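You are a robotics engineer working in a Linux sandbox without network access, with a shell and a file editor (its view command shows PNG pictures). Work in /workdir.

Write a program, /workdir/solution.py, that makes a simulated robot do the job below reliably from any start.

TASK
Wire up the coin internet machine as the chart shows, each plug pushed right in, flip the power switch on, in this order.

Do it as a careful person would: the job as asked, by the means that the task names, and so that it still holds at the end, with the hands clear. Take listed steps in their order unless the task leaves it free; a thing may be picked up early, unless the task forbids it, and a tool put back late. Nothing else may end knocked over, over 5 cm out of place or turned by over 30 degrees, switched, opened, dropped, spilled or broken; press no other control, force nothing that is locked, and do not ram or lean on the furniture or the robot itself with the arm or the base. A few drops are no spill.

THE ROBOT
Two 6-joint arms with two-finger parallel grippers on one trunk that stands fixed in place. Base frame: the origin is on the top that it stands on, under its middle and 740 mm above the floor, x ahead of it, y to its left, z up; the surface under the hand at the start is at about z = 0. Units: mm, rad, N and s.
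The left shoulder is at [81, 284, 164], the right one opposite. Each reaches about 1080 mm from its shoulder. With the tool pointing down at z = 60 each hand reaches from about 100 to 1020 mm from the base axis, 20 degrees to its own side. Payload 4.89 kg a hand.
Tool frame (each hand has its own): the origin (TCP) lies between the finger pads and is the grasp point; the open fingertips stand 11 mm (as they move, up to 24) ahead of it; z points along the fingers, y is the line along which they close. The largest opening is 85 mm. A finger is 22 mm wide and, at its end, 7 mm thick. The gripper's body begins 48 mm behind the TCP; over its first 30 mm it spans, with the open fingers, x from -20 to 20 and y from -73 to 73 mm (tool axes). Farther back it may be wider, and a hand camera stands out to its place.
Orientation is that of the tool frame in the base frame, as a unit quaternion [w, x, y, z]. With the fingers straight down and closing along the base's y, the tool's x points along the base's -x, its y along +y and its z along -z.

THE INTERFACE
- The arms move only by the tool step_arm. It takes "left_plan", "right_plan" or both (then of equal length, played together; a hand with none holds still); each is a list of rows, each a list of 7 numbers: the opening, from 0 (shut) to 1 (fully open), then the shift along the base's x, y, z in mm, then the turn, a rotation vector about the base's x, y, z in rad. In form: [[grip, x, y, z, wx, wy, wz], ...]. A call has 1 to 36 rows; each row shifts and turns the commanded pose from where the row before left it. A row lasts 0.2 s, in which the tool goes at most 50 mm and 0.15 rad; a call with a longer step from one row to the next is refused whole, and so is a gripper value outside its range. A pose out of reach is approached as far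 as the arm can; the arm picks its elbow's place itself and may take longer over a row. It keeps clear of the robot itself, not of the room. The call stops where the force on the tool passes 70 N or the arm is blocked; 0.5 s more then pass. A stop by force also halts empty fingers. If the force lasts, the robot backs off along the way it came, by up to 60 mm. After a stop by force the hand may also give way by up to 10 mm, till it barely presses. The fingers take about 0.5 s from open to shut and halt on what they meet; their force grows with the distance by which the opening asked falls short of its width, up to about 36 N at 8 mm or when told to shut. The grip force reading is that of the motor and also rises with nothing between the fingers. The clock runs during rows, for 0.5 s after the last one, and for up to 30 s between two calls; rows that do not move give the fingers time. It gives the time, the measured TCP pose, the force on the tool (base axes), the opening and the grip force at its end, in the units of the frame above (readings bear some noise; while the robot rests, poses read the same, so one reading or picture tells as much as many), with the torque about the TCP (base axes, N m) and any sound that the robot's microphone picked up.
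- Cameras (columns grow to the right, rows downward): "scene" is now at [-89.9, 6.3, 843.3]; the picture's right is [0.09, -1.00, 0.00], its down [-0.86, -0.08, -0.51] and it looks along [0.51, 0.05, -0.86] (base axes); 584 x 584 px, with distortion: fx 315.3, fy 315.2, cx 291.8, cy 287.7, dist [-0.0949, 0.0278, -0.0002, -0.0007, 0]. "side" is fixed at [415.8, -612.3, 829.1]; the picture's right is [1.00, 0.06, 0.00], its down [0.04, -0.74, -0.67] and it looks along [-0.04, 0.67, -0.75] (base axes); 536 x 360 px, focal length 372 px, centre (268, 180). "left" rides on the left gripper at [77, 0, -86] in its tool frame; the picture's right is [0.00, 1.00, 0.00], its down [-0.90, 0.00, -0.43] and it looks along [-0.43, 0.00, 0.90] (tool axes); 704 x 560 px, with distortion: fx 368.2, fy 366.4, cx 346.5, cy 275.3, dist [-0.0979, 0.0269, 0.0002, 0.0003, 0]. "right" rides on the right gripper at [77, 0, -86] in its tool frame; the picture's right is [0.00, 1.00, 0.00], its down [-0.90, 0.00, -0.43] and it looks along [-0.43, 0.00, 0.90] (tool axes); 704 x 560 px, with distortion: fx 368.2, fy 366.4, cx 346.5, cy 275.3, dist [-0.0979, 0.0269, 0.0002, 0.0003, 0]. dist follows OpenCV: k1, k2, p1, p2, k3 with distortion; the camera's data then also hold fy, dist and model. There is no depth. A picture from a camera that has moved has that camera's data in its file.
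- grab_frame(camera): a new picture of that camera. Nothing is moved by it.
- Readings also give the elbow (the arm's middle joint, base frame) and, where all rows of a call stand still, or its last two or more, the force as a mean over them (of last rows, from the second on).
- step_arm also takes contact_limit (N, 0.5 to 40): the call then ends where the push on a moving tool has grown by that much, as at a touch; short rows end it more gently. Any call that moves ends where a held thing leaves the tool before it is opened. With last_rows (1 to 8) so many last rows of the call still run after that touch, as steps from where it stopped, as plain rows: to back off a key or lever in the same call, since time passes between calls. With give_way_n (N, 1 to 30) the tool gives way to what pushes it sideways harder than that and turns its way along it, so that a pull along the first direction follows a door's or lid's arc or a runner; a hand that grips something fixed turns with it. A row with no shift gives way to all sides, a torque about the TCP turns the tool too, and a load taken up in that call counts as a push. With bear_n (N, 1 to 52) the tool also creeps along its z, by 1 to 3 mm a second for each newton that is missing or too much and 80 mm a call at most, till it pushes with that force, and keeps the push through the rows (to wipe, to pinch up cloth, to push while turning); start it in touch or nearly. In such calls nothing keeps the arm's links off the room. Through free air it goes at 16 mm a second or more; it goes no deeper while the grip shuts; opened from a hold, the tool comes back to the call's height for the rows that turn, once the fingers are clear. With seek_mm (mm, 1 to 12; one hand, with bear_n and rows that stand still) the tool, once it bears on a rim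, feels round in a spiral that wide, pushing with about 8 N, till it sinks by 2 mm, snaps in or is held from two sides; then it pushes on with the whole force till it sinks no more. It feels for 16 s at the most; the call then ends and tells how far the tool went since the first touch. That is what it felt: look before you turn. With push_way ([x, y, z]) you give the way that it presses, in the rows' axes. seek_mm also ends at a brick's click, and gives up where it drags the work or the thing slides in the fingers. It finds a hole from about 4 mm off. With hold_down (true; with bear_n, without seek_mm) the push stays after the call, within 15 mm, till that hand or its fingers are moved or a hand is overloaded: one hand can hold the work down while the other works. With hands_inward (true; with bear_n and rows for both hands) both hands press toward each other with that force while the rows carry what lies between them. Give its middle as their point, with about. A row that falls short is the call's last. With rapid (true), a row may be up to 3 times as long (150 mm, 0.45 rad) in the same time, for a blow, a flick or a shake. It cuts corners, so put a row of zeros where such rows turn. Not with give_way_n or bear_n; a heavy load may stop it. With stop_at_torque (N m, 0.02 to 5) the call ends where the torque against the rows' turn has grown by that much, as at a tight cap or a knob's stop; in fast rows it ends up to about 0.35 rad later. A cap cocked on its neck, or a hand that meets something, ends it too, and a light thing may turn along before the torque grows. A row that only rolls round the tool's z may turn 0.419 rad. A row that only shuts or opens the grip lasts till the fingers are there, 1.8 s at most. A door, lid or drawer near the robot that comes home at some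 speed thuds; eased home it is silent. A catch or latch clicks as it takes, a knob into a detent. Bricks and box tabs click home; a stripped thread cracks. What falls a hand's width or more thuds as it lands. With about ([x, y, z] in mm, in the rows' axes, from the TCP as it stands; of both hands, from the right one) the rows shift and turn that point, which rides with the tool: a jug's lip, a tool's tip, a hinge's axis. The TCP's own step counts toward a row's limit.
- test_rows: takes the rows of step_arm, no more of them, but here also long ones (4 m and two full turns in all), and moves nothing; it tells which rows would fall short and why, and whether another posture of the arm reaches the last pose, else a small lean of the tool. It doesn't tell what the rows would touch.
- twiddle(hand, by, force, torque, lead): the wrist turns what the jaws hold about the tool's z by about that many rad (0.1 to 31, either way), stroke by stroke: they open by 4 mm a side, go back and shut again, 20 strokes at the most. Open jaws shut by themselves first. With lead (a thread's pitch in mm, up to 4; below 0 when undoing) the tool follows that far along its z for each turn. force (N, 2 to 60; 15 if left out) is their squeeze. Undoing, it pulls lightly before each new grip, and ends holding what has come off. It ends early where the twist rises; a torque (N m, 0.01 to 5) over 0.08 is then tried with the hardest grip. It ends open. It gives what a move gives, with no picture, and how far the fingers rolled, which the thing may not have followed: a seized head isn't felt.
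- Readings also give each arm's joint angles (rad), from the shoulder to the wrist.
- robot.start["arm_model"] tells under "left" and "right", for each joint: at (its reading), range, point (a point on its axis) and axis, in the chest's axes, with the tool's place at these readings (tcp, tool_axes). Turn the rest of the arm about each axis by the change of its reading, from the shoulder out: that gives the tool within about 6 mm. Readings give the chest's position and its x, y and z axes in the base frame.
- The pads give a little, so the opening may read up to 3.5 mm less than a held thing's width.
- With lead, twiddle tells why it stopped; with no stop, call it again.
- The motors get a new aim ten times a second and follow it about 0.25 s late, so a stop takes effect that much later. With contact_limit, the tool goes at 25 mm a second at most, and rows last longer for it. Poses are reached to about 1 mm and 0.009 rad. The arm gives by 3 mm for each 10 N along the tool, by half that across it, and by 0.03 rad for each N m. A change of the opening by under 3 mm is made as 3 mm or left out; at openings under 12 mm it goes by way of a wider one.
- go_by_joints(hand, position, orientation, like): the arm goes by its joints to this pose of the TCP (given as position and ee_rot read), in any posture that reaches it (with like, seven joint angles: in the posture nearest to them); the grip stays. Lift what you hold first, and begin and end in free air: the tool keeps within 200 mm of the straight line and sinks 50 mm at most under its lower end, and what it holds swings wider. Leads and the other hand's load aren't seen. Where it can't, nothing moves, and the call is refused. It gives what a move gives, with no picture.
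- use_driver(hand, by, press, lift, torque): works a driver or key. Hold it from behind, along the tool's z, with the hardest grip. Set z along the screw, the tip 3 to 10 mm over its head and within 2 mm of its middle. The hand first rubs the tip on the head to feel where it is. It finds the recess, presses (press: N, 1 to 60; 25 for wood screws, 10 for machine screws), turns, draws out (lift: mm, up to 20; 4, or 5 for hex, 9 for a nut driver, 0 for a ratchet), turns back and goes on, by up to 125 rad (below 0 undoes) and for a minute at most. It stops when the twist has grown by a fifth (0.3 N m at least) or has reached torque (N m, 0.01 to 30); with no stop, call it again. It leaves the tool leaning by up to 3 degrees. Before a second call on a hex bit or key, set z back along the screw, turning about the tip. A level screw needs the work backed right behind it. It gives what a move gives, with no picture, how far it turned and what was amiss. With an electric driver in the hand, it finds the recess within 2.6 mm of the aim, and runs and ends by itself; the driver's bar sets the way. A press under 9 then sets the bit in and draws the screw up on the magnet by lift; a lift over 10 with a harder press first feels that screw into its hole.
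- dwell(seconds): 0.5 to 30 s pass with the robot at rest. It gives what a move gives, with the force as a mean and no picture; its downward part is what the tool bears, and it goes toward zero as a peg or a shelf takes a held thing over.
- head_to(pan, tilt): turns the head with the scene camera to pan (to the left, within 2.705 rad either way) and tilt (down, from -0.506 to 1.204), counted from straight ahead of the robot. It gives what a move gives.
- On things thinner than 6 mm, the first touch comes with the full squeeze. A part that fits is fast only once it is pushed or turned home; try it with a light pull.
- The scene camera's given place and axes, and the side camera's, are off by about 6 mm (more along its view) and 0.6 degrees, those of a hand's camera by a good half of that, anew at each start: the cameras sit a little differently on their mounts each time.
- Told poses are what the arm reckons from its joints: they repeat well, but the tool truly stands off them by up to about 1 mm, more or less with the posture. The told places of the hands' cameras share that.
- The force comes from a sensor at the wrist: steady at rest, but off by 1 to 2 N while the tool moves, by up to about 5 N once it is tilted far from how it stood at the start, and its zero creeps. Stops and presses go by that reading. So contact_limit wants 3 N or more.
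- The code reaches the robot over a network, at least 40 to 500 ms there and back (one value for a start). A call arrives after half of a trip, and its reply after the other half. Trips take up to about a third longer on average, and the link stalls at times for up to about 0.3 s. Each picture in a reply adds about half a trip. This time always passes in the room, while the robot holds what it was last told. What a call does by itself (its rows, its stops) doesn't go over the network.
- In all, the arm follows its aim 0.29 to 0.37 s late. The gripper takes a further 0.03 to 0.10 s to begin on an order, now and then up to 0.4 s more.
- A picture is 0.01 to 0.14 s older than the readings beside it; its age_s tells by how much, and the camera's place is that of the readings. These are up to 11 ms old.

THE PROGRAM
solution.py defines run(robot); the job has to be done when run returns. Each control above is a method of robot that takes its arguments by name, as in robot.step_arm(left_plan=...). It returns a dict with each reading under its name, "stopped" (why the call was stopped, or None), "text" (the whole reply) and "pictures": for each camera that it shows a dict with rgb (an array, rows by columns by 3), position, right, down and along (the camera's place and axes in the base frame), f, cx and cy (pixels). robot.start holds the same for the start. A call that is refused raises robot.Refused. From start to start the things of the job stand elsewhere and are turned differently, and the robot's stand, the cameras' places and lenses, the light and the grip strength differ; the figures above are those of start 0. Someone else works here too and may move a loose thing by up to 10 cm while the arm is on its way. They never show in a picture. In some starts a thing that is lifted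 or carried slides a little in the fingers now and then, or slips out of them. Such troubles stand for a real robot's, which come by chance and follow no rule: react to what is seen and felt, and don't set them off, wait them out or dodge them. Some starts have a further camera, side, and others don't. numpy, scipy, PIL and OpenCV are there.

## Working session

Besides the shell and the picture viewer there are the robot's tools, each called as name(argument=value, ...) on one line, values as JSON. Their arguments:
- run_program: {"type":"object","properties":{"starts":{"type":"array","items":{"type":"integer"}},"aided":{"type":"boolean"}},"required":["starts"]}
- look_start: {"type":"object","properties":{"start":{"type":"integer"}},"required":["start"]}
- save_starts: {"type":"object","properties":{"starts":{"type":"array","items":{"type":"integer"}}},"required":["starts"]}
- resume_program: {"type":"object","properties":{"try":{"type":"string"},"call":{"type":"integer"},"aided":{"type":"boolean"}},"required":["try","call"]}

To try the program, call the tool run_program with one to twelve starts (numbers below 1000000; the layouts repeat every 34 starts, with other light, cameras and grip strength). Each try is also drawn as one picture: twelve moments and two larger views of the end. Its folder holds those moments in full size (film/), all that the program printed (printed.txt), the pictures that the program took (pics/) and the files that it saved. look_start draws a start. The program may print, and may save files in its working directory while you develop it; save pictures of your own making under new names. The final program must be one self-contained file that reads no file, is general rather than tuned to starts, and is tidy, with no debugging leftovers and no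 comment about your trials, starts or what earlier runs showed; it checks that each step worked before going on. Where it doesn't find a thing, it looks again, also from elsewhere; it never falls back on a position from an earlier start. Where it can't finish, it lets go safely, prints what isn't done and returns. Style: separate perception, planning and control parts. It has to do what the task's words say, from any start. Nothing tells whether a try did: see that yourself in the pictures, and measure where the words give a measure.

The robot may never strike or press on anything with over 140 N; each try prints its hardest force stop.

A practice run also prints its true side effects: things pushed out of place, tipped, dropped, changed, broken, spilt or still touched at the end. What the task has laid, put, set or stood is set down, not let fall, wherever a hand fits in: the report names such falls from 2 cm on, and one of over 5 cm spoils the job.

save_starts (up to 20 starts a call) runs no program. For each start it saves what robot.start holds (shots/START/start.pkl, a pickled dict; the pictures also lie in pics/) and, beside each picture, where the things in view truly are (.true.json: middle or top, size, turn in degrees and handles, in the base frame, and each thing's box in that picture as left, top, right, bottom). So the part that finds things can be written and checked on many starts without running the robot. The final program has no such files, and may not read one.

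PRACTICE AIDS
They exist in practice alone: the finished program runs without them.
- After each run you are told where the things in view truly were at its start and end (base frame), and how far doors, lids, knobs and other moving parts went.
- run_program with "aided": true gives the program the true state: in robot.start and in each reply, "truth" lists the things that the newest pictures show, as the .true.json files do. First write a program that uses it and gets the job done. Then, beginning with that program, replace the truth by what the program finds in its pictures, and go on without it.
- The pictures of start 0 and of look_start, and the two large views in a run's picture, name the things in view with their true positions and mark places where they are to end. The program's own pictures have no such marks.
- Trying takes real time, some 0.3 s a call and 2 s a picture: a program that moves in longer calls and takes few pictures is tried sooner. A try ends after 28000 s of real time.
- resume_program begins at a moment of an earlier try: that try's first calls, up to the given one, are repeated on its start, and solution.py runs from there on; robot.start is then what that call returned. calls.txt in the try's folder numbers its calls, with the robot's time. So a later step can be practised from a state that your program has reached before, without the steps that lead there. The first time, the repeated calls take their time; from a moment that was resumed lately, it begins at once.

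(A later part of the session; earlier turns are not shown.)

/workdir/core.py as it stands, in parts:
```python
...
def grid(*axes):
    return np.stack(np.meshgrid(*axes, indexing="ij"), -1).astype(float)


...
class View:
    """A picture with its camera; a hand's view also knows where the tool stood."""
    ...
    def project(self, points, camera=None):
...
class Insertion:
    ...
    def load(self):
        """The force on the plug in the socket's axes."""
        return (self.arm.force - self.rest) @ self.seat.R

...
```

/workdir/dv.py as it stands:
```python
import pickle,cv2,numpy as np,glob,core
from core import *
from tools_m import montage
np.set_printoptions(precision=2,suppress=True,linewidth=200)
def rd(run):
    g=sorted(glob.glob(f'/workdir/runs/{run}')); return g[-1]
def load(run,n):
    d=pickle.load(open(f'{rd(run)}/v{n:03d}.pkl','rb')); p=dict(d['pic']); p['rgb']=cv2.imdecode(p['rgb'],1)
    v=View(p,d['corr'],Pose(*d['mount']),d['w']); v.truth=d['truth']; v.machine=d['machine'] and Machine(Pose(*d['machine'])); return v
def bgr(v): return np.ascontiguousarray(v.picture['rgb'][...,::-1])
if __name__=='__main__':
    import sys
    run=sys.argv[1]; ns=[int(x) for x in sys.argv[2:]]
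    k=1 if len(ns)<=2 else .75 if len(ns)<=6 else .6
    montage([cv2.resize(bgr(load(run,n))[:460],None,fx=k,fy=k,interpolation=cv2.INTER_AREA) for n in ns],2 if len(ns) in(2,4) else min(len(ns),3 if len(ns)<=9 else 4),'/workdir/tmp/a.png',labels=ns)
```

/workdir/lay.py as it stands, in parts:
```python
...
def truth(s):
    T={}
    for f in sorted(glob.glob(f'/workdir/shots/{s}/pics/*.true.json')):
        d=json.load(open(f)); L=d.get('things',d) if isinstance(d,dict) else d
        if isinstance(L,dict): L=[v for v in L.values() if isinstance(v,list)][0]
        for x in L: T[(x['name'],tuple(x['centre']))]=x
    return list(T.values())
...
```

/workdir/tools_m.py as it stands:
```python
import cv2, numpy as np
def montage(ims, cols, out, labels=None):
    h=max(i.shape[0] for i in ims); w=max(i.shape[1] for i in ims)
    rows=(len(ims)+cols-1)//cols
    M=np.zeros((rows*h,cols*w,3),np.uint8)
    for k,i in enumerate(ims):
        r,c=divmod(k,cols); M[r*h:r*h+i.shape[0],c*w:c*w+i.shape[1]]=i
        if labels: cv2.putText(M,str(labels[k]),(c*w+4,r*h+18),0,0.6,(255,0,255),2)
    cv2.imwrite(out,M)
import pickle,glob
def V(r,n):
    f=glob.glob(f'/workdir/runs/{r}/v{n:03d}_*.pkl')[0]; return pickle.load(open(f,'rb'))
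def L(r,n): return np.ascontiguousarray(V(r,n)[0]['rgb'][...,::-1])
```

```bash
cd /workdir && sed -n 960,1500p core.py
```

```text
    def go(self, poses, stride=45.0, touch=None):
        if not self.follow(poses, stride, touch):
            raise Setback(f"the {self.side} arm stopped short")

    def route_to(self, goal, blocks, onward=()):
        for route in routes(self.side, self.pose, goal):
            if path_is_clear([self.pose, *route], OPENING, blocks, 18) and self.reaches([*route, *onward]):
                return route
        return None

    def travel(self, goals, blocks):
        """Goes through free air to the first of the goals that it can reach."""
        for goal in goals:
            route = self.route_to(goal, blocks) if clearance(goal, OPENING, blocks) > 8 else None
            if route:
                return self.go(route)
        raise Setback(f"the {self.side} arm finds no way")

    def settle_at(self, goal):
        self.go([goal], stride=10)
        if self.pose.distance(goal) > 0.6:
            self.go([goal], stride=10)

    def nudge(self, shift):
        """A small shift of the aim, then a rest so that the force reads steadily."""
        return self.play([np.r_[shift, 0, 0, 0], *[np.zeros(6)] * 2])

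    def grip(self, opening):
        self.opening = opening
        self.play([np.zeros(6)] * 2)


class Insertion:
    """Pushes a held plug into a socket, feeling for the hole where the pin meets the face."""

    OFFSETS = ((0, 0), (0, 1.3), (0, -1.3), (1.2, 0), (-1.2, 0), (0, 2.6), (0, -2.6))
    HOME_FORCE, MOST_FORCE = 27.0, 55.0

    def __init__(self, arm, hold, seat, colour):
        self.arm, self.hold, self.seat = arm, hold, seat
        self.pin = PIN_LENGTH[colour]
        self.rest = arm.force
        self.snapped = False

    @property
    def depth(self):
        """How far the pin is past the face."""
        return self.pin + self.seat.local((self.arm.pose @ self.hold.inverse()).p)[0]

    @property
    def load(self):
        """The force on the plug in the socket's axes."""
        return (self.arm.force - self.rest) @ self.seat.R

    def advance(self, distance):
        """A step inward that also yields to the hole's walls."""
        sideways = np.clip(0.1 * self.load[1:], -0.6, 0.6) if self.depth > 1.5 else np.zeros(2)
        self.arm.nudge(self.seat.R @ np.r_[distance, sideways])
        self.snapped |= "snap" in self.arm.readings["text"]

    def unload(self):
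        for _ in range(3):
            if self.load[0] < -3:
                self.advance(0.85 * ARM_GIVE * self.load[0])

    def push(self):
        """Pushes until the plug is home or stands fast outside; tells which."""
        trail, home = [], False
        while len(trail) < 30 and self.arm.holds_plug and self.depth < self.pin + 4:
            depth, force = self.depth, -self.load[0]
            stalled = any(force > earlier + 12 and depth < reached + 0.8 for reached, earlier in trail)
            home = stalled and force > self.HOME_FORCE and (self.snapped or depth > self.pin - 1.5)
            if home or (stalled and depth < 4.5) or force > self.MOST_FORCE:
                break
            trail.append((depth, force))
            self.advance(2.0)
        self.unload()
        return home or self.snapped

    def run(self):
        for across, up in self.OFFSETS:
            self.arm.settle_at(self.seat.ahead(-self.pin - 3, across, up) @ self.hold)
            self.rest = self.arm.force
            self.advance(4.0)
            if self.push():
                return True
            if not self.arm.holds_plug:
                break
            slipped = self.depth > 4.5
            self.arm.nudge(-(self.depth + 3) * self.seat.R[:, 0])
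            if slipped:
                break
        return False


class Job:
    def __init__(self, robot):
        self.robot = robot
        readings = dict(robot.start)
        self.arms = {side: Arm(robot, side, readings) for side in SIDES}
        self.machine = None
        self.loose = {colour: [] for colour in CHART}
        self.seated = {}
        self.switched_on = False

    @property
    def blocks(self):
        return list(self.machine.blocks.values()) if self.machine else []

    def use(self, side):
        """Gives one arm the table, with the other out of its way."""
        for arm in self.arms.values():
            if arm.side != side and arm.pose.distance(parking(arm.side)) > 20:
                arm.travel([parking(arm.side)], self.blocks)
        return self.arms[side]

    # ---- looking ---------------------------------------------------------------------

    def survey_machine(self):
        """Finds the timer from high up, then looks at it once more from right in front."""
        for side, x, y in (("left", 400, 200), ("right", 400, -200), ("left", 460, 60), ("left", 360, 360)):
            arm = self.arms[side]
            other = self.arms["left" if side == "right" else "right"]
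            other.follow([parking(other.side)])
            if arm.follow([Pose((x, y, 370), pointing_down(-12))]):
                self.machine = find_machine(arm.look())
            if self.machine:
                arm = self.use("left")
                timer = self.machine.pose.place((-40, SOCKETS["timer POWER"][0], 350))
                arm.travel([Pose(timer, pointing_down(-12))], self.blocks)
                self.machine = find_machine(arm.look()) or self.machine
                return
        raise Setback("the machine is not in sight")

    def calibrate_arm(self, side):
        arm, views = self.use(side), []
        for attempt in range(3):
            try:
                for lookout in socket_lookouts(side, self.machine, attempt):
                    arm.travel([lookout, lookout.shifted(20, -40 * SIDES[side], 20)], self.blocks)
                    views.append(arm.look())
                arm.correction, arm.machine = calibrate(views, self.machine)
                self.machine = arm.machine
                return
            except Setback:
                continue
        raise Setback("the sockets are not in sight")

    def look_down(self, side, spot, height=235.0):
        """Looks at the table around a spot and brings the list of loose plugs up to date."""
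        arm = self.use(side)
        arm.travel(lookouts(side, spot, height), self.blocks)
        table = TableMap(arm.look(), arm.machine)
        for colour, known in self.loose.items():
            seats = [arm.machine.seat(name) for name in CHART[colour] if name in self.seated]
            if len(seats) == 2:
                known.clear()
                continue
            taken = [table.view.on_level(table.view.project(seat.p), BODY[2])[0] for seat in seats]
            found = [plug for plug, _ in table.plugs(colour) if all(np.linalg.norm(plug.p - p) > 15 for p in taken)]
            unseen = [plug for plug in known if not table.view.shows(plug.p, self.blocks, margin=14, border=25)
                      and all(plug.distance(other) > 30 for other in found)]
            known[:] = (found + unseen)[:2 - len(seats)]
        return table

    def search(self, colour):
        """Looks over the table from one place after another until a lead's loose plugs are known."""
        for spot in itertools.product((330, 430, 230), (260, -260, 0)):
            if len(self.loose[colour]) < len(self.open_sockets(colour)):
                self.look_down(side_for(spot), spot, 320)

    def pick_errand(self, colour, failures):
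        """The next thing to do for a lead, with a fresh look at its plug and the hand that has looked."""
        self.search(colour)
        errand = next_errand(colour, self.loose, self.seated, self.machine, failures)
        for _ in range(3):
            spot = errand.plug.p + ((0, 0, 0), (-25, 20, 0), (15, -25, 0))[failures["looks"] % 3]
            side = side_for(spot + self.machine.seat(errand.socket).p)
            if failures["reach"] % 2:
                side = next(other for other in SIDES if other != side)
            table = self.look_down(side, spot)
            errand = next_errand(colour, self.loose, self.seated, self.machine, failures)
            if np.linalg.norm(errand.plug.p - spot) < 70:
                break
        return errand, table, self.arms[side]

    # ---- one plug --------------------------------------------------------------------

    def open_sockets(self, colour):
        return [name for name in CHART[colour] if name not in self.seated]

    def choose_grasp(self, arm, errand, table, failures):
        """The best grasp that the arm can see through, with the route to it."""
        around = Surroundings(errand, table, sum(self.loose.values(), []), self.seated)
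        bases = [each.base for each in self.arms.values()]
        for grasp, (hover, *onward) in itertools.islice(plans(around, failures, bases), 40):
            route = arm.route_to(hover, self.blocks, onward)
            if route:
                return grasp, route
        failures.update(["reach", errand.socket])
        raise Setback(f"no grasp reaches the {errand.colour} plug")

    def close_on(self, arm, grasp, plug):
        """Lowers the fingers around a plug or its cord, by feel, and shuts them."""
        _, near, tool = grasp.way_down(plug)
        arm.go([near], stride=25)
        if not arm.follow([tool], stride=4, touch=5):
            if arm.pose.distance(tool) > 4.5:
                raise Setback("the fingers meet something beside the plug")
            arm.follow([arm.pose.ahead(z=-1)])
        arm.grip(0.0)

    def take_plug(self, arm, grasp, errand):
        """Takes a plug from the table; gives the tool's pose in the plug's frame."""
        colour = errand.colour
        plug, match = match_plug(arm.look(), colour, errand.plug.p, arm.machine)
        if match < 0.5 or plug.distance(errand.plug) > 7 or plug.angle(errand.plug) > 15:
            raise Setback(f"the {colour} plug is not where it was")
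        self.close_on(arm, grasp, plug)
        if not arm.holds_plug:
            raise Setback(f"the fingers do not close on the {colour} plug alone")
        view = arm.look()
        offset = view.tool.local(plug.p)[1]
        held, match = fit_plug(view, colour, plug.shifted(*-offset * view.tool.R[:, 1]), arm.machine, IN_HAND, True)
        if match < 0.4:
            raise Setback(f"the {colour} plug is not between the fingers")
        return held.inverse() @ view.tool

    def take_cord(self, arm, grasp, errand):
        self.close_on(arm, grasp, errand.plug)
        if arm.width > 10:
            raise Setback(f"the fingers do not close on the {errand.colour} cord alone")
        return errand.plug.inverse() @ arm.pose

    def carry(self, arm, grasp, hold, way):
        arm.way_back = [*(pose @ hold for pose in way[2::-1]), arm.pose] if grasp.kind != DRAG else None
        arrived = arm.follow([pose @ hold for pose in way], stride=20, touch=5)
        if grasp.kind != DRAG and not arm.holds_plug:
            raise Setback("the plug has left the fingers")
        set_down = grasp.kind != DIRECT and arm.pose.distance(way[-1] @ hold) < 8
        if not arrived and not set_down:
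            raise Setback("the lead is held back")

    def release(self, arm):
        """Opens the fingers and draws them off upward."""
        arm.grip(23.0)
        away = arm.pose.ahead(z=-22)
        arm.follow([away, away.ahead(z=-15).raised_to(HOVER_HEIGHT)], stride=20)
        arm.opening, arm.way_back = OPENING, None

    def plug_in(self, arm, hold, colour, socket):
        seat = arm.machine.seat(socket)
        view = arm.look()
        expected = view.tool @ hold.inverse()
        held, match = fit_plug(view, colour, expected, arm.machine, IN_HAND, True)
        if match < 0.4 or abs(expected.local(held.p)[0]) > 2.0:
            raise Setback(f"the {colour} plug has slid in the fingers")
        hole = find_hole(view, arm.machine.socket(socket), SOCKETS[socket][1], 5, upper_part=True)
        if hole is not None:
            seat = seat.ahead(y=seat.local(hole)[1] - expected.local(held.p)[1])
        home = Insertion(arm, hold, seat, colour).run()
        if home or not arm.holds_plug:
            self.release(arm)
            home = home or self.push_again(socket, colour, 5.0)
        if not home:
            raise Setback(f"the {colour} plug does not go into {socket}")
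        self.seated[socket] = colour

    def let_go(self, arm):
        """Lays what the hand may hold back where it came from, and lifts the hand."""
        if arm.opening == 0 and arm.width > 3 and arm.way_back:
            *way, down = arm.way_back
            if arm.pose.p[2] > down.p[2] + 12:
                arm.follow([arm.pose.shifted(*-8 * self.machine.pose.R[:, 0]).raised_to(way[0].p[2]), *way], 20, 7)
            arm.follow([arm.pose.shifted(z=down.p[2] + 0.5 - arm.pose.p[2])], stride=3, touch=4)
        if arm.pose.p[2] < HOVER_HEIGHT - 5 or arm.opening == 0:
            self.release(arm)

    def attempt(self, colour, failures):
        """One errand for a lead: a plug goes into its socket, or else to a better place."""
        errand, table, arm = self.pick_errand(colour, failures)
        failures["aside"] += errand.aside
        grasp, route = self.choose_grasp(arm, errand, table, failures)
        try:
            arm.opening = grasp.opening
            arm.go(route)
            hold = (self.take_cord if grasp.kind == DRAG else self.take_plug)(arm, grasp, errand)
            way = grasp.way_on(arm.pose @ hold.inverse(), arm.machine.seat(errand.socket), errand.colour)
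            self.carry(arm, grasp, hold, way)
            self.loose[errand.colour].remove(errand.plug)
            if grasp.kind == DIRECT:
                self.plug_in(arm, hold, colour, errand.socket)
            else:
                self.loose[errand.colour].append(grasp.spot)
                self.release(arm)
        except Setback:
            failures.update([grasp.kind, "looks"])
            self.let_go(arm)
            raise
        for key in (DIRECT, SHIFT, DRAG, "reach"):
            del failures[key]

    def wire(self, colour):
        if not self.open_sockets(colour):
            return
        middle = coming_loop(colour, self.machine).mean(0)
        self.look_down(side_for(middle), middle, 320)
        failures = Counter()
        for _ in range(24):
            try:
                self.attempt(colour, failures)
            except Setback as setback:
                print(f"Trying again: {setback}.")
            if not self.open_sockets(colour):
                return
        raise Setback(f"the {colour} lead could not be plugged in")

    # ---- the check of all plugs ------------------------------------------------------

    def measure_gaps(self):
        """Looks down on the sockets, two at a time; gives how far each plug stands out beyond the others."""
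        names = sorted(self.seated, key=lambda name: SOCKETS[name][0])
        gaps = {}
        for side, half in (("right", names[:4]), ("left", names[4:])):
            arm = self.use(side)
            for pair in (half[:2], half[2:]):
                middle = np.mean([arm.machine.seat(name).p for name in pair], axis=0)
                for shift in (-45, -75):
                    if all(gaps.get(name) is not None for name in pair):
                        break
                    arm.travel(lookouts(side, middle + (shift, 0, 0), 205), self.blocks)
                    view = arm.look()
                    for name in pair:
                        if gaps.get(name) is None:
                            gaps[name] = seat_gap(view, self.seated[name], arm.machine.seat(name), arm.machine)
            usual = np.clip(np.median([gaps[name] for name in half if gaps[name] is not None] or [0]), -3, 1.5)
            gaps.update({name: gaps[name] - usual for name in half if gaps[name] is not None})
        return gaps

    def push_again(self, socket, colour, gap):
        """Takes hold of a plug that stands out of its socket and pushes it home; tells whether it is."""
        arm = self.use(side_for(self.machine.seat(socket).p))
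        seat = arm.machine.seat(socket)
        for lean in (15, 10, 5):
            grasp = Grasp(DIRECT, lean, -4, LOW_GAP, OPENING)
            hover, *down = grasp.way_down(seat.ahead(-gap))
            route = arm.route_to(hover, self.blocks, [*down, seat.ahead(8) @ grasp.hold])
            if route and clearance(seat @ grasp.hold, OPENING, self.blocks) > 1.5:
                arm.go(route)
                if arm.follow(down, stride=5, touch=5):
                    arm.grip(0.0)
                home = arm.holds_plug and Insertion(arm, grasp.hold, seat, colour).push()
                self.release(arm)
                return home
        return False

    def all_seated(self):
        """Checks every plug; one that stands out is pushed again, one that has come out counts as loose."""
        doubtful = {socket: gap for socket, gap in self.measure_gaps().items() if gap is None or gap > 1.8}
        for socket, gap in doubtful.items():
            if not self.push_again(socket, self.seated[socket], gap or 0.0):
                del self.seated[socket]
        return len(self.seated) == 2 * len(CHART)

    # ---- the switch ------------------------------------------------------------------

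    def read_switch(self, arm):
        spot = arm.machine.pose.place(SWITCH_PIVOT)
        for back, tilt in ((40, 5), (10, -10), (70, 15)):
            arm.travel([Pose(spot + (-back, 0, 120), pointing_down(tilt))], self.blocks)
            state = switch_is_on(arm.look(), arm.machine)
            if state is not None:
                return state
        raise Setback("the switch is not in sight")

    def flip_switch(self):
        arm = self.use("left")
        for extra in (0.0, 2.0, 4.0):
            if self.read_switch(arm):
                self.switched_on = True
                return
            machine = arm.machine
            axes = machine.pose.R @ pointing_down(10)
            way = -machine.pose.R[:, 1]
            start = Pose(machine.knob(False) - 24 * way - (0, 0, 9), axes).ahead(z=-FINGERTIP)
            travel = np.linalg.norm(machine.knob(True) - machine.knob(False)) + 24 - KNOB_RADIUS - 14.5 + extra
            arm.opening = 0.0
            arm.go([start.shifted(z=35)])
            arm.go([start], stride=5, touch=8)
            rest, clicked = arm.force, False
            for _ in range(20):
                gone, force = (arm.pose.p - start.p) @ way, (rest - arm.force) @ way
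                if gone > travel - 1 or force > (12 if clicked and gone > travel - 5 else 50):
                    break
                arm.nudge(3.5 * way)
                clicked |= "click" in arm.readings["text"]
            arm.follow([start, start.shifted(z=45)], stride=15)
            arm.opening = OPENING
        self.switched_on = self.read_switch(arm)

    # ---- the whole job ---------------------------------------------------------------

    def run(self):
        self.survey_machine()
        for side in ("right", "left"):
            self.calibrate_arm(side)
        for _ in range(4):
            for colour in CHART:
                self.wire(colour)
            if self.all_seated():
                return self.flip_switch()
        raise Setback("not every plug stays right in")

    def finish(self):
        """Takes both hands clear and says what is left undone."""
        for arm in self.arms.values():
            try:
                self.let_go(arm)
                arm.travel([parking(arm.side), station(arm.side)], self.blocks)
            except (Setback, self.robot.Refused):
                print(f"The {arm.side} arm stays where it is.")
        undone = [f"{colour} plug into {name}" for colour in CHART for name in self.open_sockets(colour)]
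        undone += [] if self.switched_on else ["power switch on"]
        print("Not done: " + ", ".join(undone) if undone else "The machine is wired up and switched on.")


def run(robot):
    job = Job(robot)
    try:
        job.run()
    except (Setback, robot.Refused) as reason:
        print(f"Stopping: {reason}.")
    job.finish()
```

```bash
cd /workdir && cat lay.py && cat devwrap.py && cat lg.sh && cat t_plan.py && ls tmp runs | head -80
```

```text
import json,glob,numpy as np,cv2
from core import *
def truth(s):
    T={}
    for f in sorted(glob.glob(f'/workdir/shots/{s}/pics/*.true.json')):
        d=json.load(open(f)); L=d.get('things',d) if isinstance(d,dict) else d
        if isinstance(L,dict): L=[v for v in L.values() if isinstance(v,list)][0]
        for x in L: T[(x['name'],tuple(x['centre']))]=x
    return list(T.values())
COL=dict(grey=(120,120,120),red=(0,0,230),yellow=(0,190,230),green=(0,150,0))
if __name__=='__main__':
    k=0.25; W,H=int(1200*k),int(480*k)+8
    ims=[]
    for s in range(34):
        im=np.full((H,W,3),255,np.uint8); T=truth(s)
        px=lambda p:(int((600-p[1])*k*16),int((560-p[0])*k*16))
        sw=[x for x in T if x['name']=='power switch'][0]; m=Machine(Pose((sw['pivot'][0]-35,sw['pivot'][1],0)))
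        for n in('coin','timer','supply','router'):
            lo,hi=CASES[n]; cv2.rectangle(im,px(m.pose.place(lo)),px(m.pose.place(hi)),(200,170,150),-1,cv2.LINE_AA,4)
        for c,ss in CHART.items():
            for n in ss: cv2.line(im,px(m.socket(n).p),px(m.socket(n).p+(40,0,0)),COL[c],2,cv2.LINE_AA,4)
        for y in(420,-420): cv2.circle(im,px((60,y)),int(70*k*16),(0,0,0),1,cv2.LINE_AA,4)
        for x in T:
            c=x['name'].split()[0]
            if x['name'].endswith('plug'):
                d=turn('z',x['yaw']+90)[:,0]; p=np.array(x['centre']); cv2.line(im,px(p-14*d),px(p+20*d),COL[c],4,cv2.LINE_AA,4)
            if x['name'].endswith('lead'):
                cv2.polylines(im,[np.array([px(p) for p in x['corners']])],False,COL[c],1,cv2.LINE_AA,4)
        cv2.putText(im,str(s),(2,14),0,.5,(255,0,255),2); cv2.rectangle(im,(0,0),(W-1,H-1),(0,0,0)); ims.append(im)
    ims+=[np.full((H,W,3),255,np.uint8)]*1
    cv2.imwrite('tmp/a.png',np.vstack([np.hstack(ims[i:i+5]) for i in range(0,35,5)]))
"""development only: runs core with logging"""
import core, pickle, time, traceback, numpy as np, cv2, builtins
from core import *
np.set_printoptions(precision=1,suppress=True,linewidth=250)
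S=dict(t=0,n=0,call=0,truth=None,ins=[],f=None,events=[])
def log(*a): print('%6.1f c%-3d'%(S['t'],S['call']),*a,file=S['f'],flush=True)
def tplugs(col):
    return [(np.array(x['centre'])+turn('z',x['yaw']+90)[:,0]*(10-PIN_LENGTH[col])/2,x['yaw']+90,x['tilt'],x['foot_top_z']) for x in (S['truth'] or []) if x['name']==col+' plug']
def terr(col,p):
    t=tplugs(col)
    if not t: return ''
    b=min(t,key=lambda x:np.linalg.norm(x[0]-p.p)); return 'TRUE d%s h%.0f tilt%s z%s'%(p.local(b[0]),(b[1]-p.heading+180)%360-180,b[2],b[3])
class Proxy:
    def __init__(s,r): s.r=r; s.start=r.start; s.Refused=r.Refused
    def __getattr__(s,name):
        f=getattr(s.r,name)
        def call(**kw):
            S['call']+=1
            try: o=f(**kw)
            except s.Refused as e: log('REFUSED',name,e); raise
            S['t']=o.get('time_s',S['t'])
            if o.get('truth') is not None: S['truth']=o['truth']
            if name=='test_rows' and 'every row' not in o['text']: log('   test:',list(kw)[0][:5],o['text'][:170].replace('\n',' '))
            if name=='step_arm':
                ex=[l for l in o['text'].split('\n') if l and not l.startswith(("time_s","stops so far","left_",'right_','chest','head','left j','right j'))]
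                if ex: log('   step:',list(kw)[0][:5],' | '.join(ex)[:220])
            return o
        return call
def wrap(owner,name,after=None,before=None):
    if not hasattr(owner,name): return
    f=getattr(owner,name)
    def g(*a,**k):
        if before: before(*a,**k)
        r=f(*a,**k)
        if after: after(r,*a,**k)
        return r
    setattr(owner,name,g)
def saved(v,arm):
    S['n']+=1; p=dict(v.picture); p['rgb']=cv2.imencode('.png',np.asarray(p['rgb']))[1]
    pickle.dump(dict(pic=p,corr=arm.correction,mount=(arm.mount.p,arm.mount.R),w=arm.width,machine=arm.machine and (arm.machine.pose.p,arm.machine.pose.R),truth=S['truth']),open('v%03d.pkl'%S['n'],'wb'))
    log('view',S['n'],arm.side,arm.pose.p,'w',arm.width,'tool-told',v.tool.p-arm.pose.p)
def install():
    wrap(Arm,'look',saved)
    wrap(core,'fit_sockets',lambda r,*a: log('  fit sockets',r[1].pose.p,r[2]))
    wrap(core,'find_machine',lambda r,*a: log('rough machine',r and r.pose.p))
    wrap(core,'calibrate',lambda r,*a: log('calib',r[0][:3],np.degrees(r[0][3:])*10,r[1].pose.p,'%.2f'%r[1].pose.heading))
    wrap(Job,'look_down',lambda r,j,*a: log('  loose',' ; '.join('%s %s %.0f'%(c[:4],p.p[:2].round(),p.heading) for c,l in j.loose.items() for p in l)))
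    def cg(r,j,arm,e,*a):
        g=r[0]; log('GRASP',e.colour,e.plug.p[:2],'%.0f'%e.plug.heading,'->',e.socket,'ASIDE' if e.aside else '',arm.side,g.kind,'lean',g.lean,'slide',g.slide,'gap',g.gap,'open',g.opening,'flip' if g.flipped else '','cost %.1f'%g.cost,'site',g.site.p[:2],'spot',g.spot and g.spot.p[:2],terr(e.colour,e.plug))
        if g.kind!=DIRECT: S['events'].append(('aside-' if e.aside else '')+('drag-' if g.kind==DRAG else 'shift-')+e.colour)
    wrap(Job,'choose_grasp',cg)
    def fit(r,view,col,plug,m,free,held=False):
        if held: log('  held fit',col,'d',plug.local(r[0].p),'q%.2f'%r[1],terr(col,r[0]))
    wrap(core,'fit_plug',fit)
    [wrap(Job,n,lambda h,j,arm,g,e: log('  took',e.colour,'w',arm.width,'plug in tool',h.inverse().p,'F',arm.force,'z',arm.pose.p[2])) for n in('take_plug','take_cord')]
    def hole(r,v,sock,kind,reach,upper_part=False):
        if upper_part: log('  hole',r if r is None else sock.local(r))
    wrap(core,'find_hole',hole)
    def adv(r,i,d):
        p=i.seat.local((i.arm.pose@i.hold.inverse()).p); log('    push %4.1f'%d,'short %.1f depth %.1f'%(i.pin-i.depth,i.depth),'yz',p[1:],'F',i.load,'SNAP' if 'snap' in i.arm.readings['text'] else '')
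        if 'snap' in i.arm.readings['text']: S['ins'].append('%s/%.0fN/%s'%(S['tries'],S['peak'],'%.1f,%.1f'%tuple(p[1:])))
        S['peak']=max(S.get('peak',0),-i.load[0])
    wrap(Insertion,'advance',adv)
    wrap(Insertion,'run',None,lambda i:S.update(tries=0))
    def pushed(r,i):
        log('  pushed',r,'snap',i.snapped)
        if not(r and i.snapped): S['events'].append('blocked' if not r else 'nosnap')
    wrap(Insertion,'push',pushed,lambda *a:S.update(tries=S.get('tries',0)+1,peak=0))
    wrap(core,'seat_gap',lambda r,v,c,seat,m: log('gap',c,seat.p[1].round(),r and round(r,1)))
    wrap(Job,'push_again',None,lambda j,s,c,g: S['events'].append('repush '+s))
    def nudge(r,a,d):
        if a.width<3: log('    nudge',a.pose.p,a.force)
    wrap(Arm,'nudge',nudge)
    wrap(core,'switch_is_on',lambda r,*a: log('switch',r))
    def pr(*a):
        log('PRINT',*a); S['events'].append(' '.join(map(str,a)).replace('Trying again: ',''))
    core.print=pr
def run(robot):
    S['f']=open('log.txt','w'); S['truth']=robot.start.get('truth'); install(); t=time.time()
    try: core.run(Proxy(robot))
    except Exception: log(traceback.format_exc()); S['events'].append(traceback.format_exc()[-400:])
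    log('SUMMARY',S['events'],S['ins'])
    print('t=%.0f real=%.0f'%(S['t'],time.time()-t),' | '.join(S['events'])[-600:])
#!/bin/bash
grep -v "  push \|nudge\|test:\|fit sockets\|  hole\|loose" /workdir/runs/$1/log.txt | grep -v "step: [a-z_]* stops so far: [0-9]*, the hardest at [0-9]* N$" | sed -e 's/ tool-told.*//' -e 's/stopped in row \([0-9]*\) (.* hand): the force on the tool changed by as much.*/touch row \1/' -e 's/plug to socket/DIRECT/; s/plug to free spot/SHIFT/; s/cord to free spot/DRAG/; s/site \[0. 0.\] //; s/spot None //' | cut -c1-${2:-190}
from dv import *
import sys,time
from collections import Counter
def show(run,n,col,seated,fail=Counter(),aside=False,near=None):
    v=load(run,n); t=TableMap(v,v.machine)
    loose={c:[p for p,_ in t.plugs(c) if all(np.linalg.norm(p.p-v.on_level(v.project(v.machine.seat(s).p),7)[0])>15 for s in seated)] for c in CHART}
    for c in CHART: loose[c]=loose[c][:2-sum(s in seated for s in CHART[c])]
    e=next_errand(col,loose,seated,v.machine,fail); t0=time.time()
    a=Surroundings(e,t,sum(loose.values(),[]),seated)
    print(run,n,e.colour,e.plug.p,round(e.plug.heading),e.socket,e.aside,'sites',[(s.p[:2].round(),round(s.heading)) for s in a.sites])
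    for k,(g,poses) in enumerate(itertools.islice(plans(a,fail,[np.array([60,420.]),np.array([60,-420.])]),4)):
        print('  ',g.kind,g.lean,g.slide,g.gap,g.opening,g.flipped,round(g.cost,1),g.site.p,g.spot and g.spot.p)
    print('   time %.1f'%(time.time()-t0))
def st(*names): return {n:c for c in CHART for n in CHART[c] if n in names}
G=CHART['grey'];R=CHART['red']
if __name__=='__main__':
    show('009_start4',10,'grey',{})
    show('009_start4',22,'red',st(*G,'supply 5 V'))
    for n in(30,32,41): show('009_start4',n,'yellow',st(*G,*R,'router LAN'))
    for n in(33,35,40): show('009_start27',n,'yellow',st(*G,*R,'router LAN'))
    show('009_start9',10,'grey',{})
runs:
003_start0
004_start0
005_start8
006_start1
007_start0
007_start10
007_start19
007_start27
007_start3
007_start9
008_start0
009_start12
009_start14
009_start2
009_start25
009_start27
009_start4
009_start7
009_start9
010_start0
010_start10
010_start12
010_start14
010_start2
010_start21
010_start25
010_start27
010_start28
010_start4
010_start7
010_start9

tmp:
a.png
b.png
c.png
g.py
wire.py
```

```bash
cd /workdir && cp solution.py shim.py && cp core.py core_v2.py && cp core.py solution.py && cat shim.py
```

```text
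import sys; sys.path.insert(0,'/workdir')
from devwrap import run
```

run_program(starts=[38])

```text
start 38: the program ran to its end; ended at 497 s after 371 calls; force stops 0; side effects: none; picture: runs/011_start38/film.png
truly, at the start (base frame, mm): grey lead middle [270.0, 299.0, 3.0]; grey plug middle [381.0, 323.0, 7.0], turned -112.0 degrees; grey plug middle [332.0, 203.0, 7.0], turned -112.0 degrees; red lead middle [196.0, 33.0, 4.0]; red plug middle [269.0, 123.0, 7.0], turned -76.0 degrees; red plug middle [303.0, -13.0, 7.0], turned -77.0 degrees; yellow lead middle [267.0, 29.0, 3.0]; yellow plug middle [375.0, 145.0, 7.0], turned -92.0 degrees; yellow plug middle [367.0, -95.0, 7.0], turned -92.0 degrees; green lead middle [318.0, -365.0, 3.0]; green plug middle [350.0, -232.0, 7.0], turned -58.0 degrees; green plug middle [452.0, -393.0, 7.0], turned -58.0 degrees; power switch middle [463.0, -57.0, 100.0], turned to -25.0 degrees (shut -25.0, open 25.0); wiring chart middle [671.0, 32.0, 163.0], turned -88.0 degrees
truly, at the end (base frame, mm): grey lead middle [323.0, 240.0, 24.0]; grey plug middle [416.0, 290.0, 40.0], turned -90.0 degrees; grey plug middle [416.0, 190.0, 40.0], turned -90.0 degrees; red lead middle [324.0, 62.0, 24.0]; red plug middle [414.0, 135.0, 40.0], turned -90.0 degrees; red plug middle [414.0, -10.0, 40.0], turned -89.0 degrees; yellow lead middle [326.0, -63.0, 15.0]; yellow plug middle [415.0, 80.0, 40.0], turned -90.0 degrees; yellow plug middle [415.0, -210.0, 40.0], turned -91.0 degrees; green lead middle [334.0, -198.0, 23.0]; green plug middle [414.0, -65.0, 40.0], turned -90.0 degrees; green plug middle [414.0, -320.0, 40.0], turned -90.0 degrees; power switch middle [463.0, -73.0,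 100.0], turned to 24.9 degrees (shut -25.0, open 25.0)
truly, parts that move: power switch turns from -25 (shut) to 25 (open) degrees: -25 at the start, -25 to 24.9 on the way, 24.9 at the end
Trying again: the red plug has gone.
The machine is wired up and switched on.
```

```bash
cd /workdir && cp shim.py solution.py && python lay.py
```

```text
(no output)
```

View /workdir/tmp/a.png

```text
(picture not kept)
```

```bash
cd /workdir && cat solution.py && ./lg.sh 010_start0 200 | sed -n 1,75p; cat dv.py mv.py
```

```text
import sys; sys.path.insert(0,'/workdir')
from devwrap import run
   5.5 c3   view 1 left [399.4 200.  370.2] w 27.6
   5.5 c3   rough machine None
  12.0 c6   view 2 right [ 399.3 -200.   371.2] w 28.0
  12.0 c6   rough machine [425.  -55.3   0. ]
  19.2 c11  view 3 left [385.2 144.6 350. ] w 27.6
  19.2 c11  rough machine [424.1 -22.4   0. ]
  27.1 c16  view 4 right [313.5 -60.6 199.1] w 28.0
  29.9 c19  view 5 right [353.8 -89.2 110.2] w 28.0
  33.0 c22  view 6 right [354.1 -21.2 110.8] w 28.0
  33.0 c22  calib [-2.5  0.4 -5.4] [-1.1  3.8 -2.8] [427.2 -15.2  -0. ] 0.12
  43.5 c27  view 7 left [317.2  59.2 199.7] w 27.6
  46.3 c30  view 8 left [357.2  90.7 110.2] w 27.6
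  49.4 c33  view 9 left [357.1  19.6 109.9] w 27.6
  49.4 c33  calib [ 1.  -1.4 -3.5] [-0.8  0.7 -0.7] [427.3 -15.   -0. ] 0.12
  54.9 c36  view 10 left [400.5 289.6 320.6] w 27.6
  58.0 c39  view 11 left [354.  321.5 234.9] w 27.6
  58.0 c50  GRASP red [286.2 321.4] 7 -> timer POWER ASIDE left SHIFT lean -15 slide -1.875 gap 1.8 open 28.0  cost 6.8 spot [333.  124.8] TRUE d[0.8 0.5 0. ] h0 tilt89 z[0.0, 15.0]
  64.5 c52  view 12 left [302.  324.   94.9] w 27.6
  70.6 c56  view 13 left [291.6 322.   27.7] w 16.0
  70.6 c56    held fit red d [-0.4 -0.3  0. ] q0.93 TRUE d[ 0.8  0.4 -0. ] h-0 tilt89 z[0.0, 15.0]
  70.6 c56    took red w 16.0 plug in tool [-0.  -0.3 20.8] F [ 0.3 -0.1 -0.8] z 27.7
  96.3 c62  view 14 left [453.6 346.9 234.8] w 28.0
  96.3 c67  GRASP grey [385.8 346.2] -26 -> coin PULSE  left DIRECT lean 10 slide -2 gap 1.8 open 28.0  cost 0.5 TRUE d[1.  1.2 0. ] h0 tilt90 z[0.0, 14.0]
 102.3 c69  view 15 left [372.6 352.2  95.2] w 28.0
 108.3 c73  view 16 left [381.1 350.1  27.4] w 16.0
 108.3 c73    held fit grey d [-0.2 -0.   0. ] q0.73 TRUE d[1.  0.5 0. ] h-0 tilt90 z[0.0, 14.0]
 108.3 c73    took grey w 16.0 plug in tool [-2.2 -0.  21. ] F [ 0.6 -0.5  0.4] z 27.4
 114.6 c75  view 17 left [380.  340.1  60.1] w 16.0
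 114.6 c75    held fit grey d [0.6 0.2 0. ] q0.59 TRUE d[-0.3 -0.1  0.2] h0 tilt90 z[32.0, 47.0]
 133.6 c87     step: left_ heard: snap
 138.3 c90    pushed True snap True
 144.1 c95  view 18 left [396.1 228.8 234.2] w 28.0
 144.1 c96  GRASP grey [326.9 228.8] -14 -> timer COIN  left DIRECT lean 15 slide -2 gap 1.8 open 28.0  cost 0.0 TRUE d[0.9 1.  0. ] h-1 tilt90 z[0.0, 14.0]
 148.4 c98  view 19 left [308.  234.4  95.4] w 28.0
 148.4 c98  PRINT Trying again: the grey plug is not where it was.
 151.9 c101 view 20 left [369.9 248.2 235.2] w 28.0
 151.9 c102 GRASP grey [327.  228.6] -15 -> timer COIN  left DIRECT lean 15 slide -2 gap 1.8 open 28.0  cost 4.5 TRUE d[0.8 1.2 0. ] h0 tilt90 z[0.0, 14.0]
 156.1 c104 view 21 left [308.4 233.6  94.4] w 28.0
 156.1 c104 PRINT Trying again: the grey plug is not where it was.
 159.5 c107 view 22 left [410.3 203.5 234.7] w 28.0
 159.5 c108 GRASP grey [326.5 228.9] -15 -> timer COIN  left SHIFT lean 0 slide 0.0 gap 1.8 open 28.0  cost 6.0 spot [352.8 229.8] TRUE d[1.3 1.  0. ] h-0 tilt90 z[0.0, 14.0]
 163.3 c110 view 23 left [325.7 228.7  96. ] w 28.0
 169.5 c114 view 24 left [327.3 229.1  25.7] w 16.0
 169.5 c114   held fit grey d [ 0.1 -0.3  0. ] q0.79 TRUE d[ 0.9  0.  -0. ] h0 tilt90 z[0.0, 14.0]
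 169.5 c114   took grey w 16.0 plug in tool [-0.  -0.3 18.5] F [ 0.6 -0.1  0.3] z 25.7
 182.8 c120 view 25 left [435.2 204.3 235.7] w 28.0
 182.8 c121 GRASP grey [352.9 230. ] -0 -> timer COIN  left DIRECT lean 15 slide -2 gap 1.8 open 28.0  cost 0.0 TRUE d[1.1 0.1 1. ] h-1 tilt84 z[-1.0, 18.0]
 186.7 c123 view 26 left [333.9 230.2  95.2] w 28.0
 192.8 c127 view 27 left [346.9 229.8  27.3] w 16.0
 192.8 c127   held fit grey d [-0.4  0.   0. ] q0.83 TRUE d[-0.2  0.5  1. ] h-0 tilt85 z[-1.0, 18.0]
 192.8 c127   took grey w 16.0 plug in tool [-1.8  0.  21.7] F [ 0.7 -0.8  1. ] z 27.3
 199.1 c129 view 28 left [379.2 240.1  60.4] w 16.0
 199.1 c129   held fit grey d [-0.5  0.1 -0. ] q0.70 TRUE d[ 0.1 -0.2  0.9] h-0 tilt85 z[32.0, 51.0]
 224.7 c145    step: left_ heard: snap
 227.8 c147   pushed True snap True
 234.7 c152 view 29 left [400.6 112.4 319.8] w 28.0
 237.8 c155 view 30 left [439.2 176.1 235. ] w 28.0
 237.8 c156 GRASP yellow [370.6 176.5] -15 -> timer NET ASIDE left SHIFT lean 0 slide 0.0 gap 1.8 open 28.0  cost 6.0 spot [363.   99.8] TRUE d[0.9 0.2 0. ] h-1 tilt90 z[0.0, 14.0]
 241.5 c158 view 31 left [370.  176.3  95.4] w 28.0
 247.6 c162 view 32 left [371.2 176.4  25.9] w 16.0
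 247.6 c162   held fit yellow d [-0.7 -0.1  0. ] q0.91 TRUE d[ 1.3  0.6 -0. ] h-0 tilt90 z[0.0, 14.0]
 247.6 c162   took yellow w 16.0 plug in tool [ 0.9 -0.1 18.8] F [ 0.4 -0.2  0.2] z 25.9
 262.9 c168 view 33 left [370.2 182.5 234.6] w 28.0
 262.9 c169 GRASP red [302.7 163.1] -10 -> timer POWER  left DIRECT lean 15 slide -2 gap 1.8 open 28.0  cost 0.0 TRUE d[0.1 0.9 0. ] h-180 tilt90 z[0.0, 14.0]
 267.0 c171 view 34 left [283.1 166.3  95.7] w 28.0
 273.1 c175 view 35 left [294.9 164.9  27.9] w 16.0
 273.1 c175   held fit red d [-0.6 -0.3  0. ] q0.93 TRUE d[0.6 0.8 0. ] h180 tilt90 z[0.0, 14.0]
 273.1 c175   took red w 16.0 plug in tool [-2.  -0.3 22.1] F [ 0.9 -0.6  1. ] z 27.9
 281.4 c177 view 36 left [383.1 184.7  60.9] w 16.0
 281.4 c177   held fit red d [0.2 0.1 0. ] q0.93 TRUE d[ 0.9  0.3 -0. ] h180 tilt90 z[33.0, 47.0]
 296.0 c186    step: left_ heard: snap
 302.3 c190   pushed True snap True
 308.7 c195 view 37 left [375.6 107.4 234.6] w 28.0
 308.7 c196 GRASP red [311.3 111.4] 14 -> supply 5 V  left DIRECT lean 15 slide -2 gap 5.2 open 28.0  cost 0.8 TRUE d[0.8 0.4 0. ] h179 tilt90 z[0.0, 14.0]
 312.7 c198 view 38 left [292.6 106.6  95.2] w 28.0
import pickle,cv2,numpy as np,glob,core
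from core import *
from tools_m import montage
np.set_printoptions(precision=2,suppress=True,linewidth=200)
def rd(run):
    g=sorted(glob.glob(f'/workdir/runs/{run}')); return g[-1]
def load(run,n):
    d=pickle.load(open(f'{rd(run)}/v{n:03d}.pkl','rb')); p=dict(d['pic']); p['rgb']=cv2.imdecode(p['rgb'],1)
    v=View(p,d['corr'],Pose(*d['mount']),d['w']); v.truth=d['truth']; v.machine=d['machine'] and Machine(Pose(*d['machine'])); return v
def bgr(v): return np.ascontiguousarray(v.picture['rgb'][...,::-1])
if __name__=='__main__':
    import sys
    run=sys.argv[1]; ns=[int(x) for x in sys.argv[2:]]
    k=1 if len(ns)<=2 else .75 if len(ns)<=6 else .6
    montage([cv2.resize(bgr(load(run,n))[:460],None,fx=k,fy=k,interpolation=cv2.INTER_AREA) for n in ns],2 if len(ns) in(2,4) else min(len(ns),3 if len(ns)<=9 else 4),'/workdir/tmp/a.png',labels=ns)
from dv import *
import sys
items=[a.split(':') for a in sys.argv[1:]]
ims=[];lab=[]
for r,ns in items:
    for n in ns.split(','):
        ims.append(bgr(load(r,int(n)))[:460]); lab.append(r.split('start')[1]+':'+n)
k=1 if len(ims)<=2 else .75 if len(ims)<=4 else .6 if len(ims)<=9 else .5
montage([cv2.resize(i,None,fx=k,fy=k,interpolation=cv2.INTER_AREA) for i in ims],2 if len(ims) in(2,4) else min(len(ims),3 if len(ims)<=9 else 4),'/workdir/tmp/a.png',labels=lab)
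```

```bash
cd /workdir && ./lg.sh 010_start0 200 | sed -n 76,112p; python mv.py 010_start0:37,38,39
```

```text
 319.7 c201    step: left_ stops so far: 1, the hardest at 148 N | stopped in row 2 (left hand): the force on the tool passed its limit at 148 N (the readings are from after the stop); the commanded p
 319.7 c202 view 39 left [303.8 109.1  35.4] w 16.0
 319.7 c202   held fit red d [8.9 0.1 0. ] q0.92 TRUE d[ 0.8  0.4 -0. ] h-179 tilt90 z[0.0, 14.0]
 319.7 c202   took red w 16.0 plug in tool [-9.2  0.1 32.1] F [-1.7  0.7  6. ] z 35.4
 328.6 c204 view 40 left [372.7  40.3  69.1] w 16.0
 328.6 c204   held fit red d [ 0.2 -0.1 -0. ] q0.92 TRUE d[ 0.6 -0.   0.4] h-179 tilt90 z[34.0, 48.0]
 344.8 c214    step: left_ heard: snap | stops so far: 1, the hardest at 148 N
 355.7 c221   pushed True snap True
 367.1 c228 view 41 right [400.8 -15.4 320.6] w 28.0
 376.1 c233 view 42 left [472.6 -11.  234.1] w 27.6
 376.1 c234 GRASP yellow [403. -11.] -106 -> timer NET  left DRAG lean 0 slide 0 gap -1.5 open 22.0  cost 16.0 site [-72.6 -69.4] spot [273.2  -0.4] TRUE d[-1.8  1.1 11. ] h-4 tilt50 z[-4.0, 40.0]
 385.0 c237    step: left_ stops so far: 1, the hardest at 148 N | touch row 7
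 387.9 c239   took yellow w 2.8 plug in tool [-87.6 -49.7  17.9] F [ 0.6 -0.1  0.6] z 25.2
 392.9 c240    step: left_ stops so far: 1, the hardest at 148 N | touch row 7
 396.7 c242 PRINT Trying again: the lead is held back.
 398.7 c244    step: left_ stops so far: 2, the hardest at 148 N | stopped in row 5 (left hand): the force on the tool passed its limit at 79 N (the readings are from after the stop); the commanded po
 398.7 c244 PRINT Trying again: the left arm stopped short.
 400.8 c247 view 43 left [445.8   9.7 234.7] w 28.0
 400.8 c248 GRASP yellow [393.   11.4] -74 -> timer NET  left DRAG lean 0 slide 0 gap -1.5 open 22.0  cost 18.8 site [-60.  -28.3] spot [363.  109.8] TRUE d[-0.5  2.2 13. ] h-13 tilt46 z[-4.0, 44.0]
 409.1 c251    step: left_ stops so far: 2, the hardest at 148 N | touch row 7
 412.0 c253   took yellow w 1.6 plug in tool [-63.5 -19.7  18.7] F [ 0.5 -0.1  0.6] z 25.4
 423.2 c259 view 44 left [406.4 129.6 236.2] w 28.4
 426.3 c262 view 45 left [443.2  16.5 234.4] w 28.4
 426.3 c263 GRASP yellow [398.2   2.1] -147 -> timer NET  left SHIFT lean -30 slide -3.75 gap 1.8 open 28.0  cost 7.5 spot [243.3 -60.4] TRUE d[-1.3  0.2 14. ] h-9 tilt44 z[-4.0, 45.0]
 434.1 c265 view 46 left [372.7 -13.4  94.8] w 28.4
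 440.2 c269 view 47 left [391.3  -1.2  28.9] w 16.0
 440.2 c269   held fit yellow d [ 0.9 -0.5  0. ] q0.74 TRUE d[-1.3  0.5 14. ] h1 tilt47 z[-2.0, 44.0]
 440.2 c269   took yellow w 16.0 plug in tool [-3.2 -0.5 22.8] F [ 0.  -0.8  1.4] z 28.9
 458.7 c275 view 48 left [354.9 -36.4 235.2] w 27.6
 458.7 c276 GRASP yellow [305.2 -57. ] -27 -> timer NET  left DIRECT lean 15 slide -2 gap 1.8 open 28.0  cost 0.0 TRUE d[0.1 0.8 0. ] h-1 tilt90 z[0.0, 14.0]
 462.9 c278 view 49 left [287.9 -47.9  94.3] w 27.6
 469.1 c282 view 50 left [297.5 -53.1  27.2] w 16.0
 469.1 c282   held fit yellow d [ 1.9 -0.1  0. ] q0.59 TRUE d[-1.1  0.3  0. ] h-0 tilt90 z[0.0, 14.0]
 469.1 c282   took yellow w 16.0 plug in tool [-4.3 -0.1 22.5] F [ 0.9 -0.6  1.2] z 27.2
 482.1 c284 view 51 left [377.5 129.9  61.1] w 16.0
 482.1 c284   held fit yellow d [-2.4 -0.   0. ] q0.93 TRUE d[1.2 0.1 0.2] h-0 tilt90 z[34.0, 48.0]
 500.3 c288 PRINT Trying again: the yellow plug has slid in the fingers.
```

View /workdir/tmp/a.png

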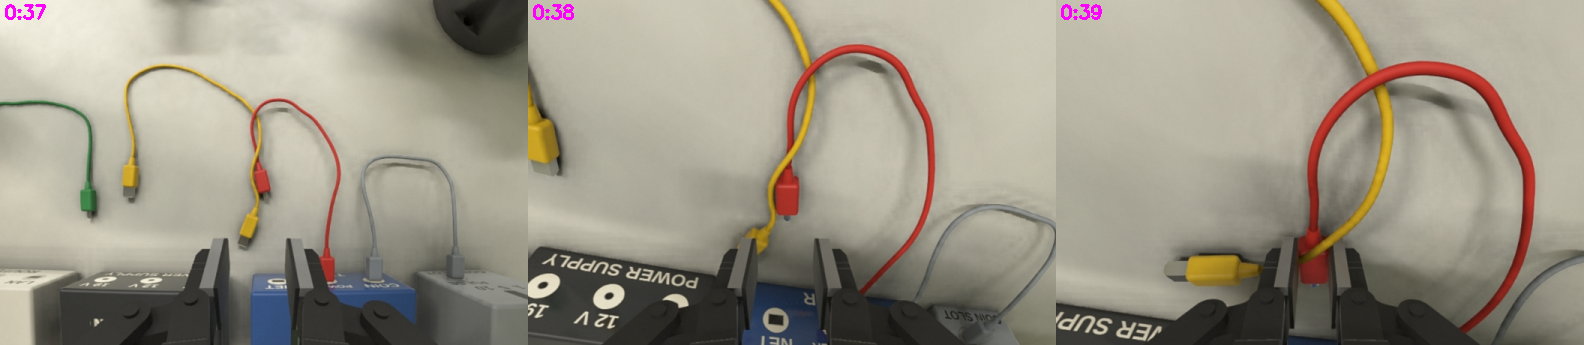

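```bash
cd /workdir && ls shots/0/pics && cat > t_cross.py <<'EOF'
from lay import *
import pickle
from tools_m import montage
ims=[];lab=[]
for s in (0,1,3,4,5,7,11,12,13,14,20,21,25,26,27,28,29,33):
    st=pickle.load(open(f'shots/{s}/start.pkl','rb')); T=truth(s)
    P=[np.array(x['centre']) for x in T if x['name']=='red plug']; c=np.mean(P,0)+(-20,0,0)
    best=None
    for cam in ('left','right'):
        v=View(st['pictures'][cam]); q=v.project(c); d=np.linalg.norm(q-v.centre)
        if best is None or d<best[0]: best=(d,v)
    v=best[1]; g=grid(np.arange(110,-130,-.9),np.arange(150,-150,-.9),[0])[:,:,0]+c
    px=v.project(g).astype(np.float32)
    ims.append(cv2.remap(np.ascontiguousarray(np.asarray(v.picture['rgb'])[...,::-1]),px[...,0],px[...,1],cv2.INTER_CUBIC)); lab.append(s)
montage(ims,6,'tmp/a.png',labels=lab)
EOF
python t_cross.py
```

```text
000_left.json
000_left.png
000_left.true.json
000_right.json
000_right.png
000_right.true.json
000_scene.json
000_scene.png
000_scene.true.json
000_side.json
000_side.png
000_side.true.json
```

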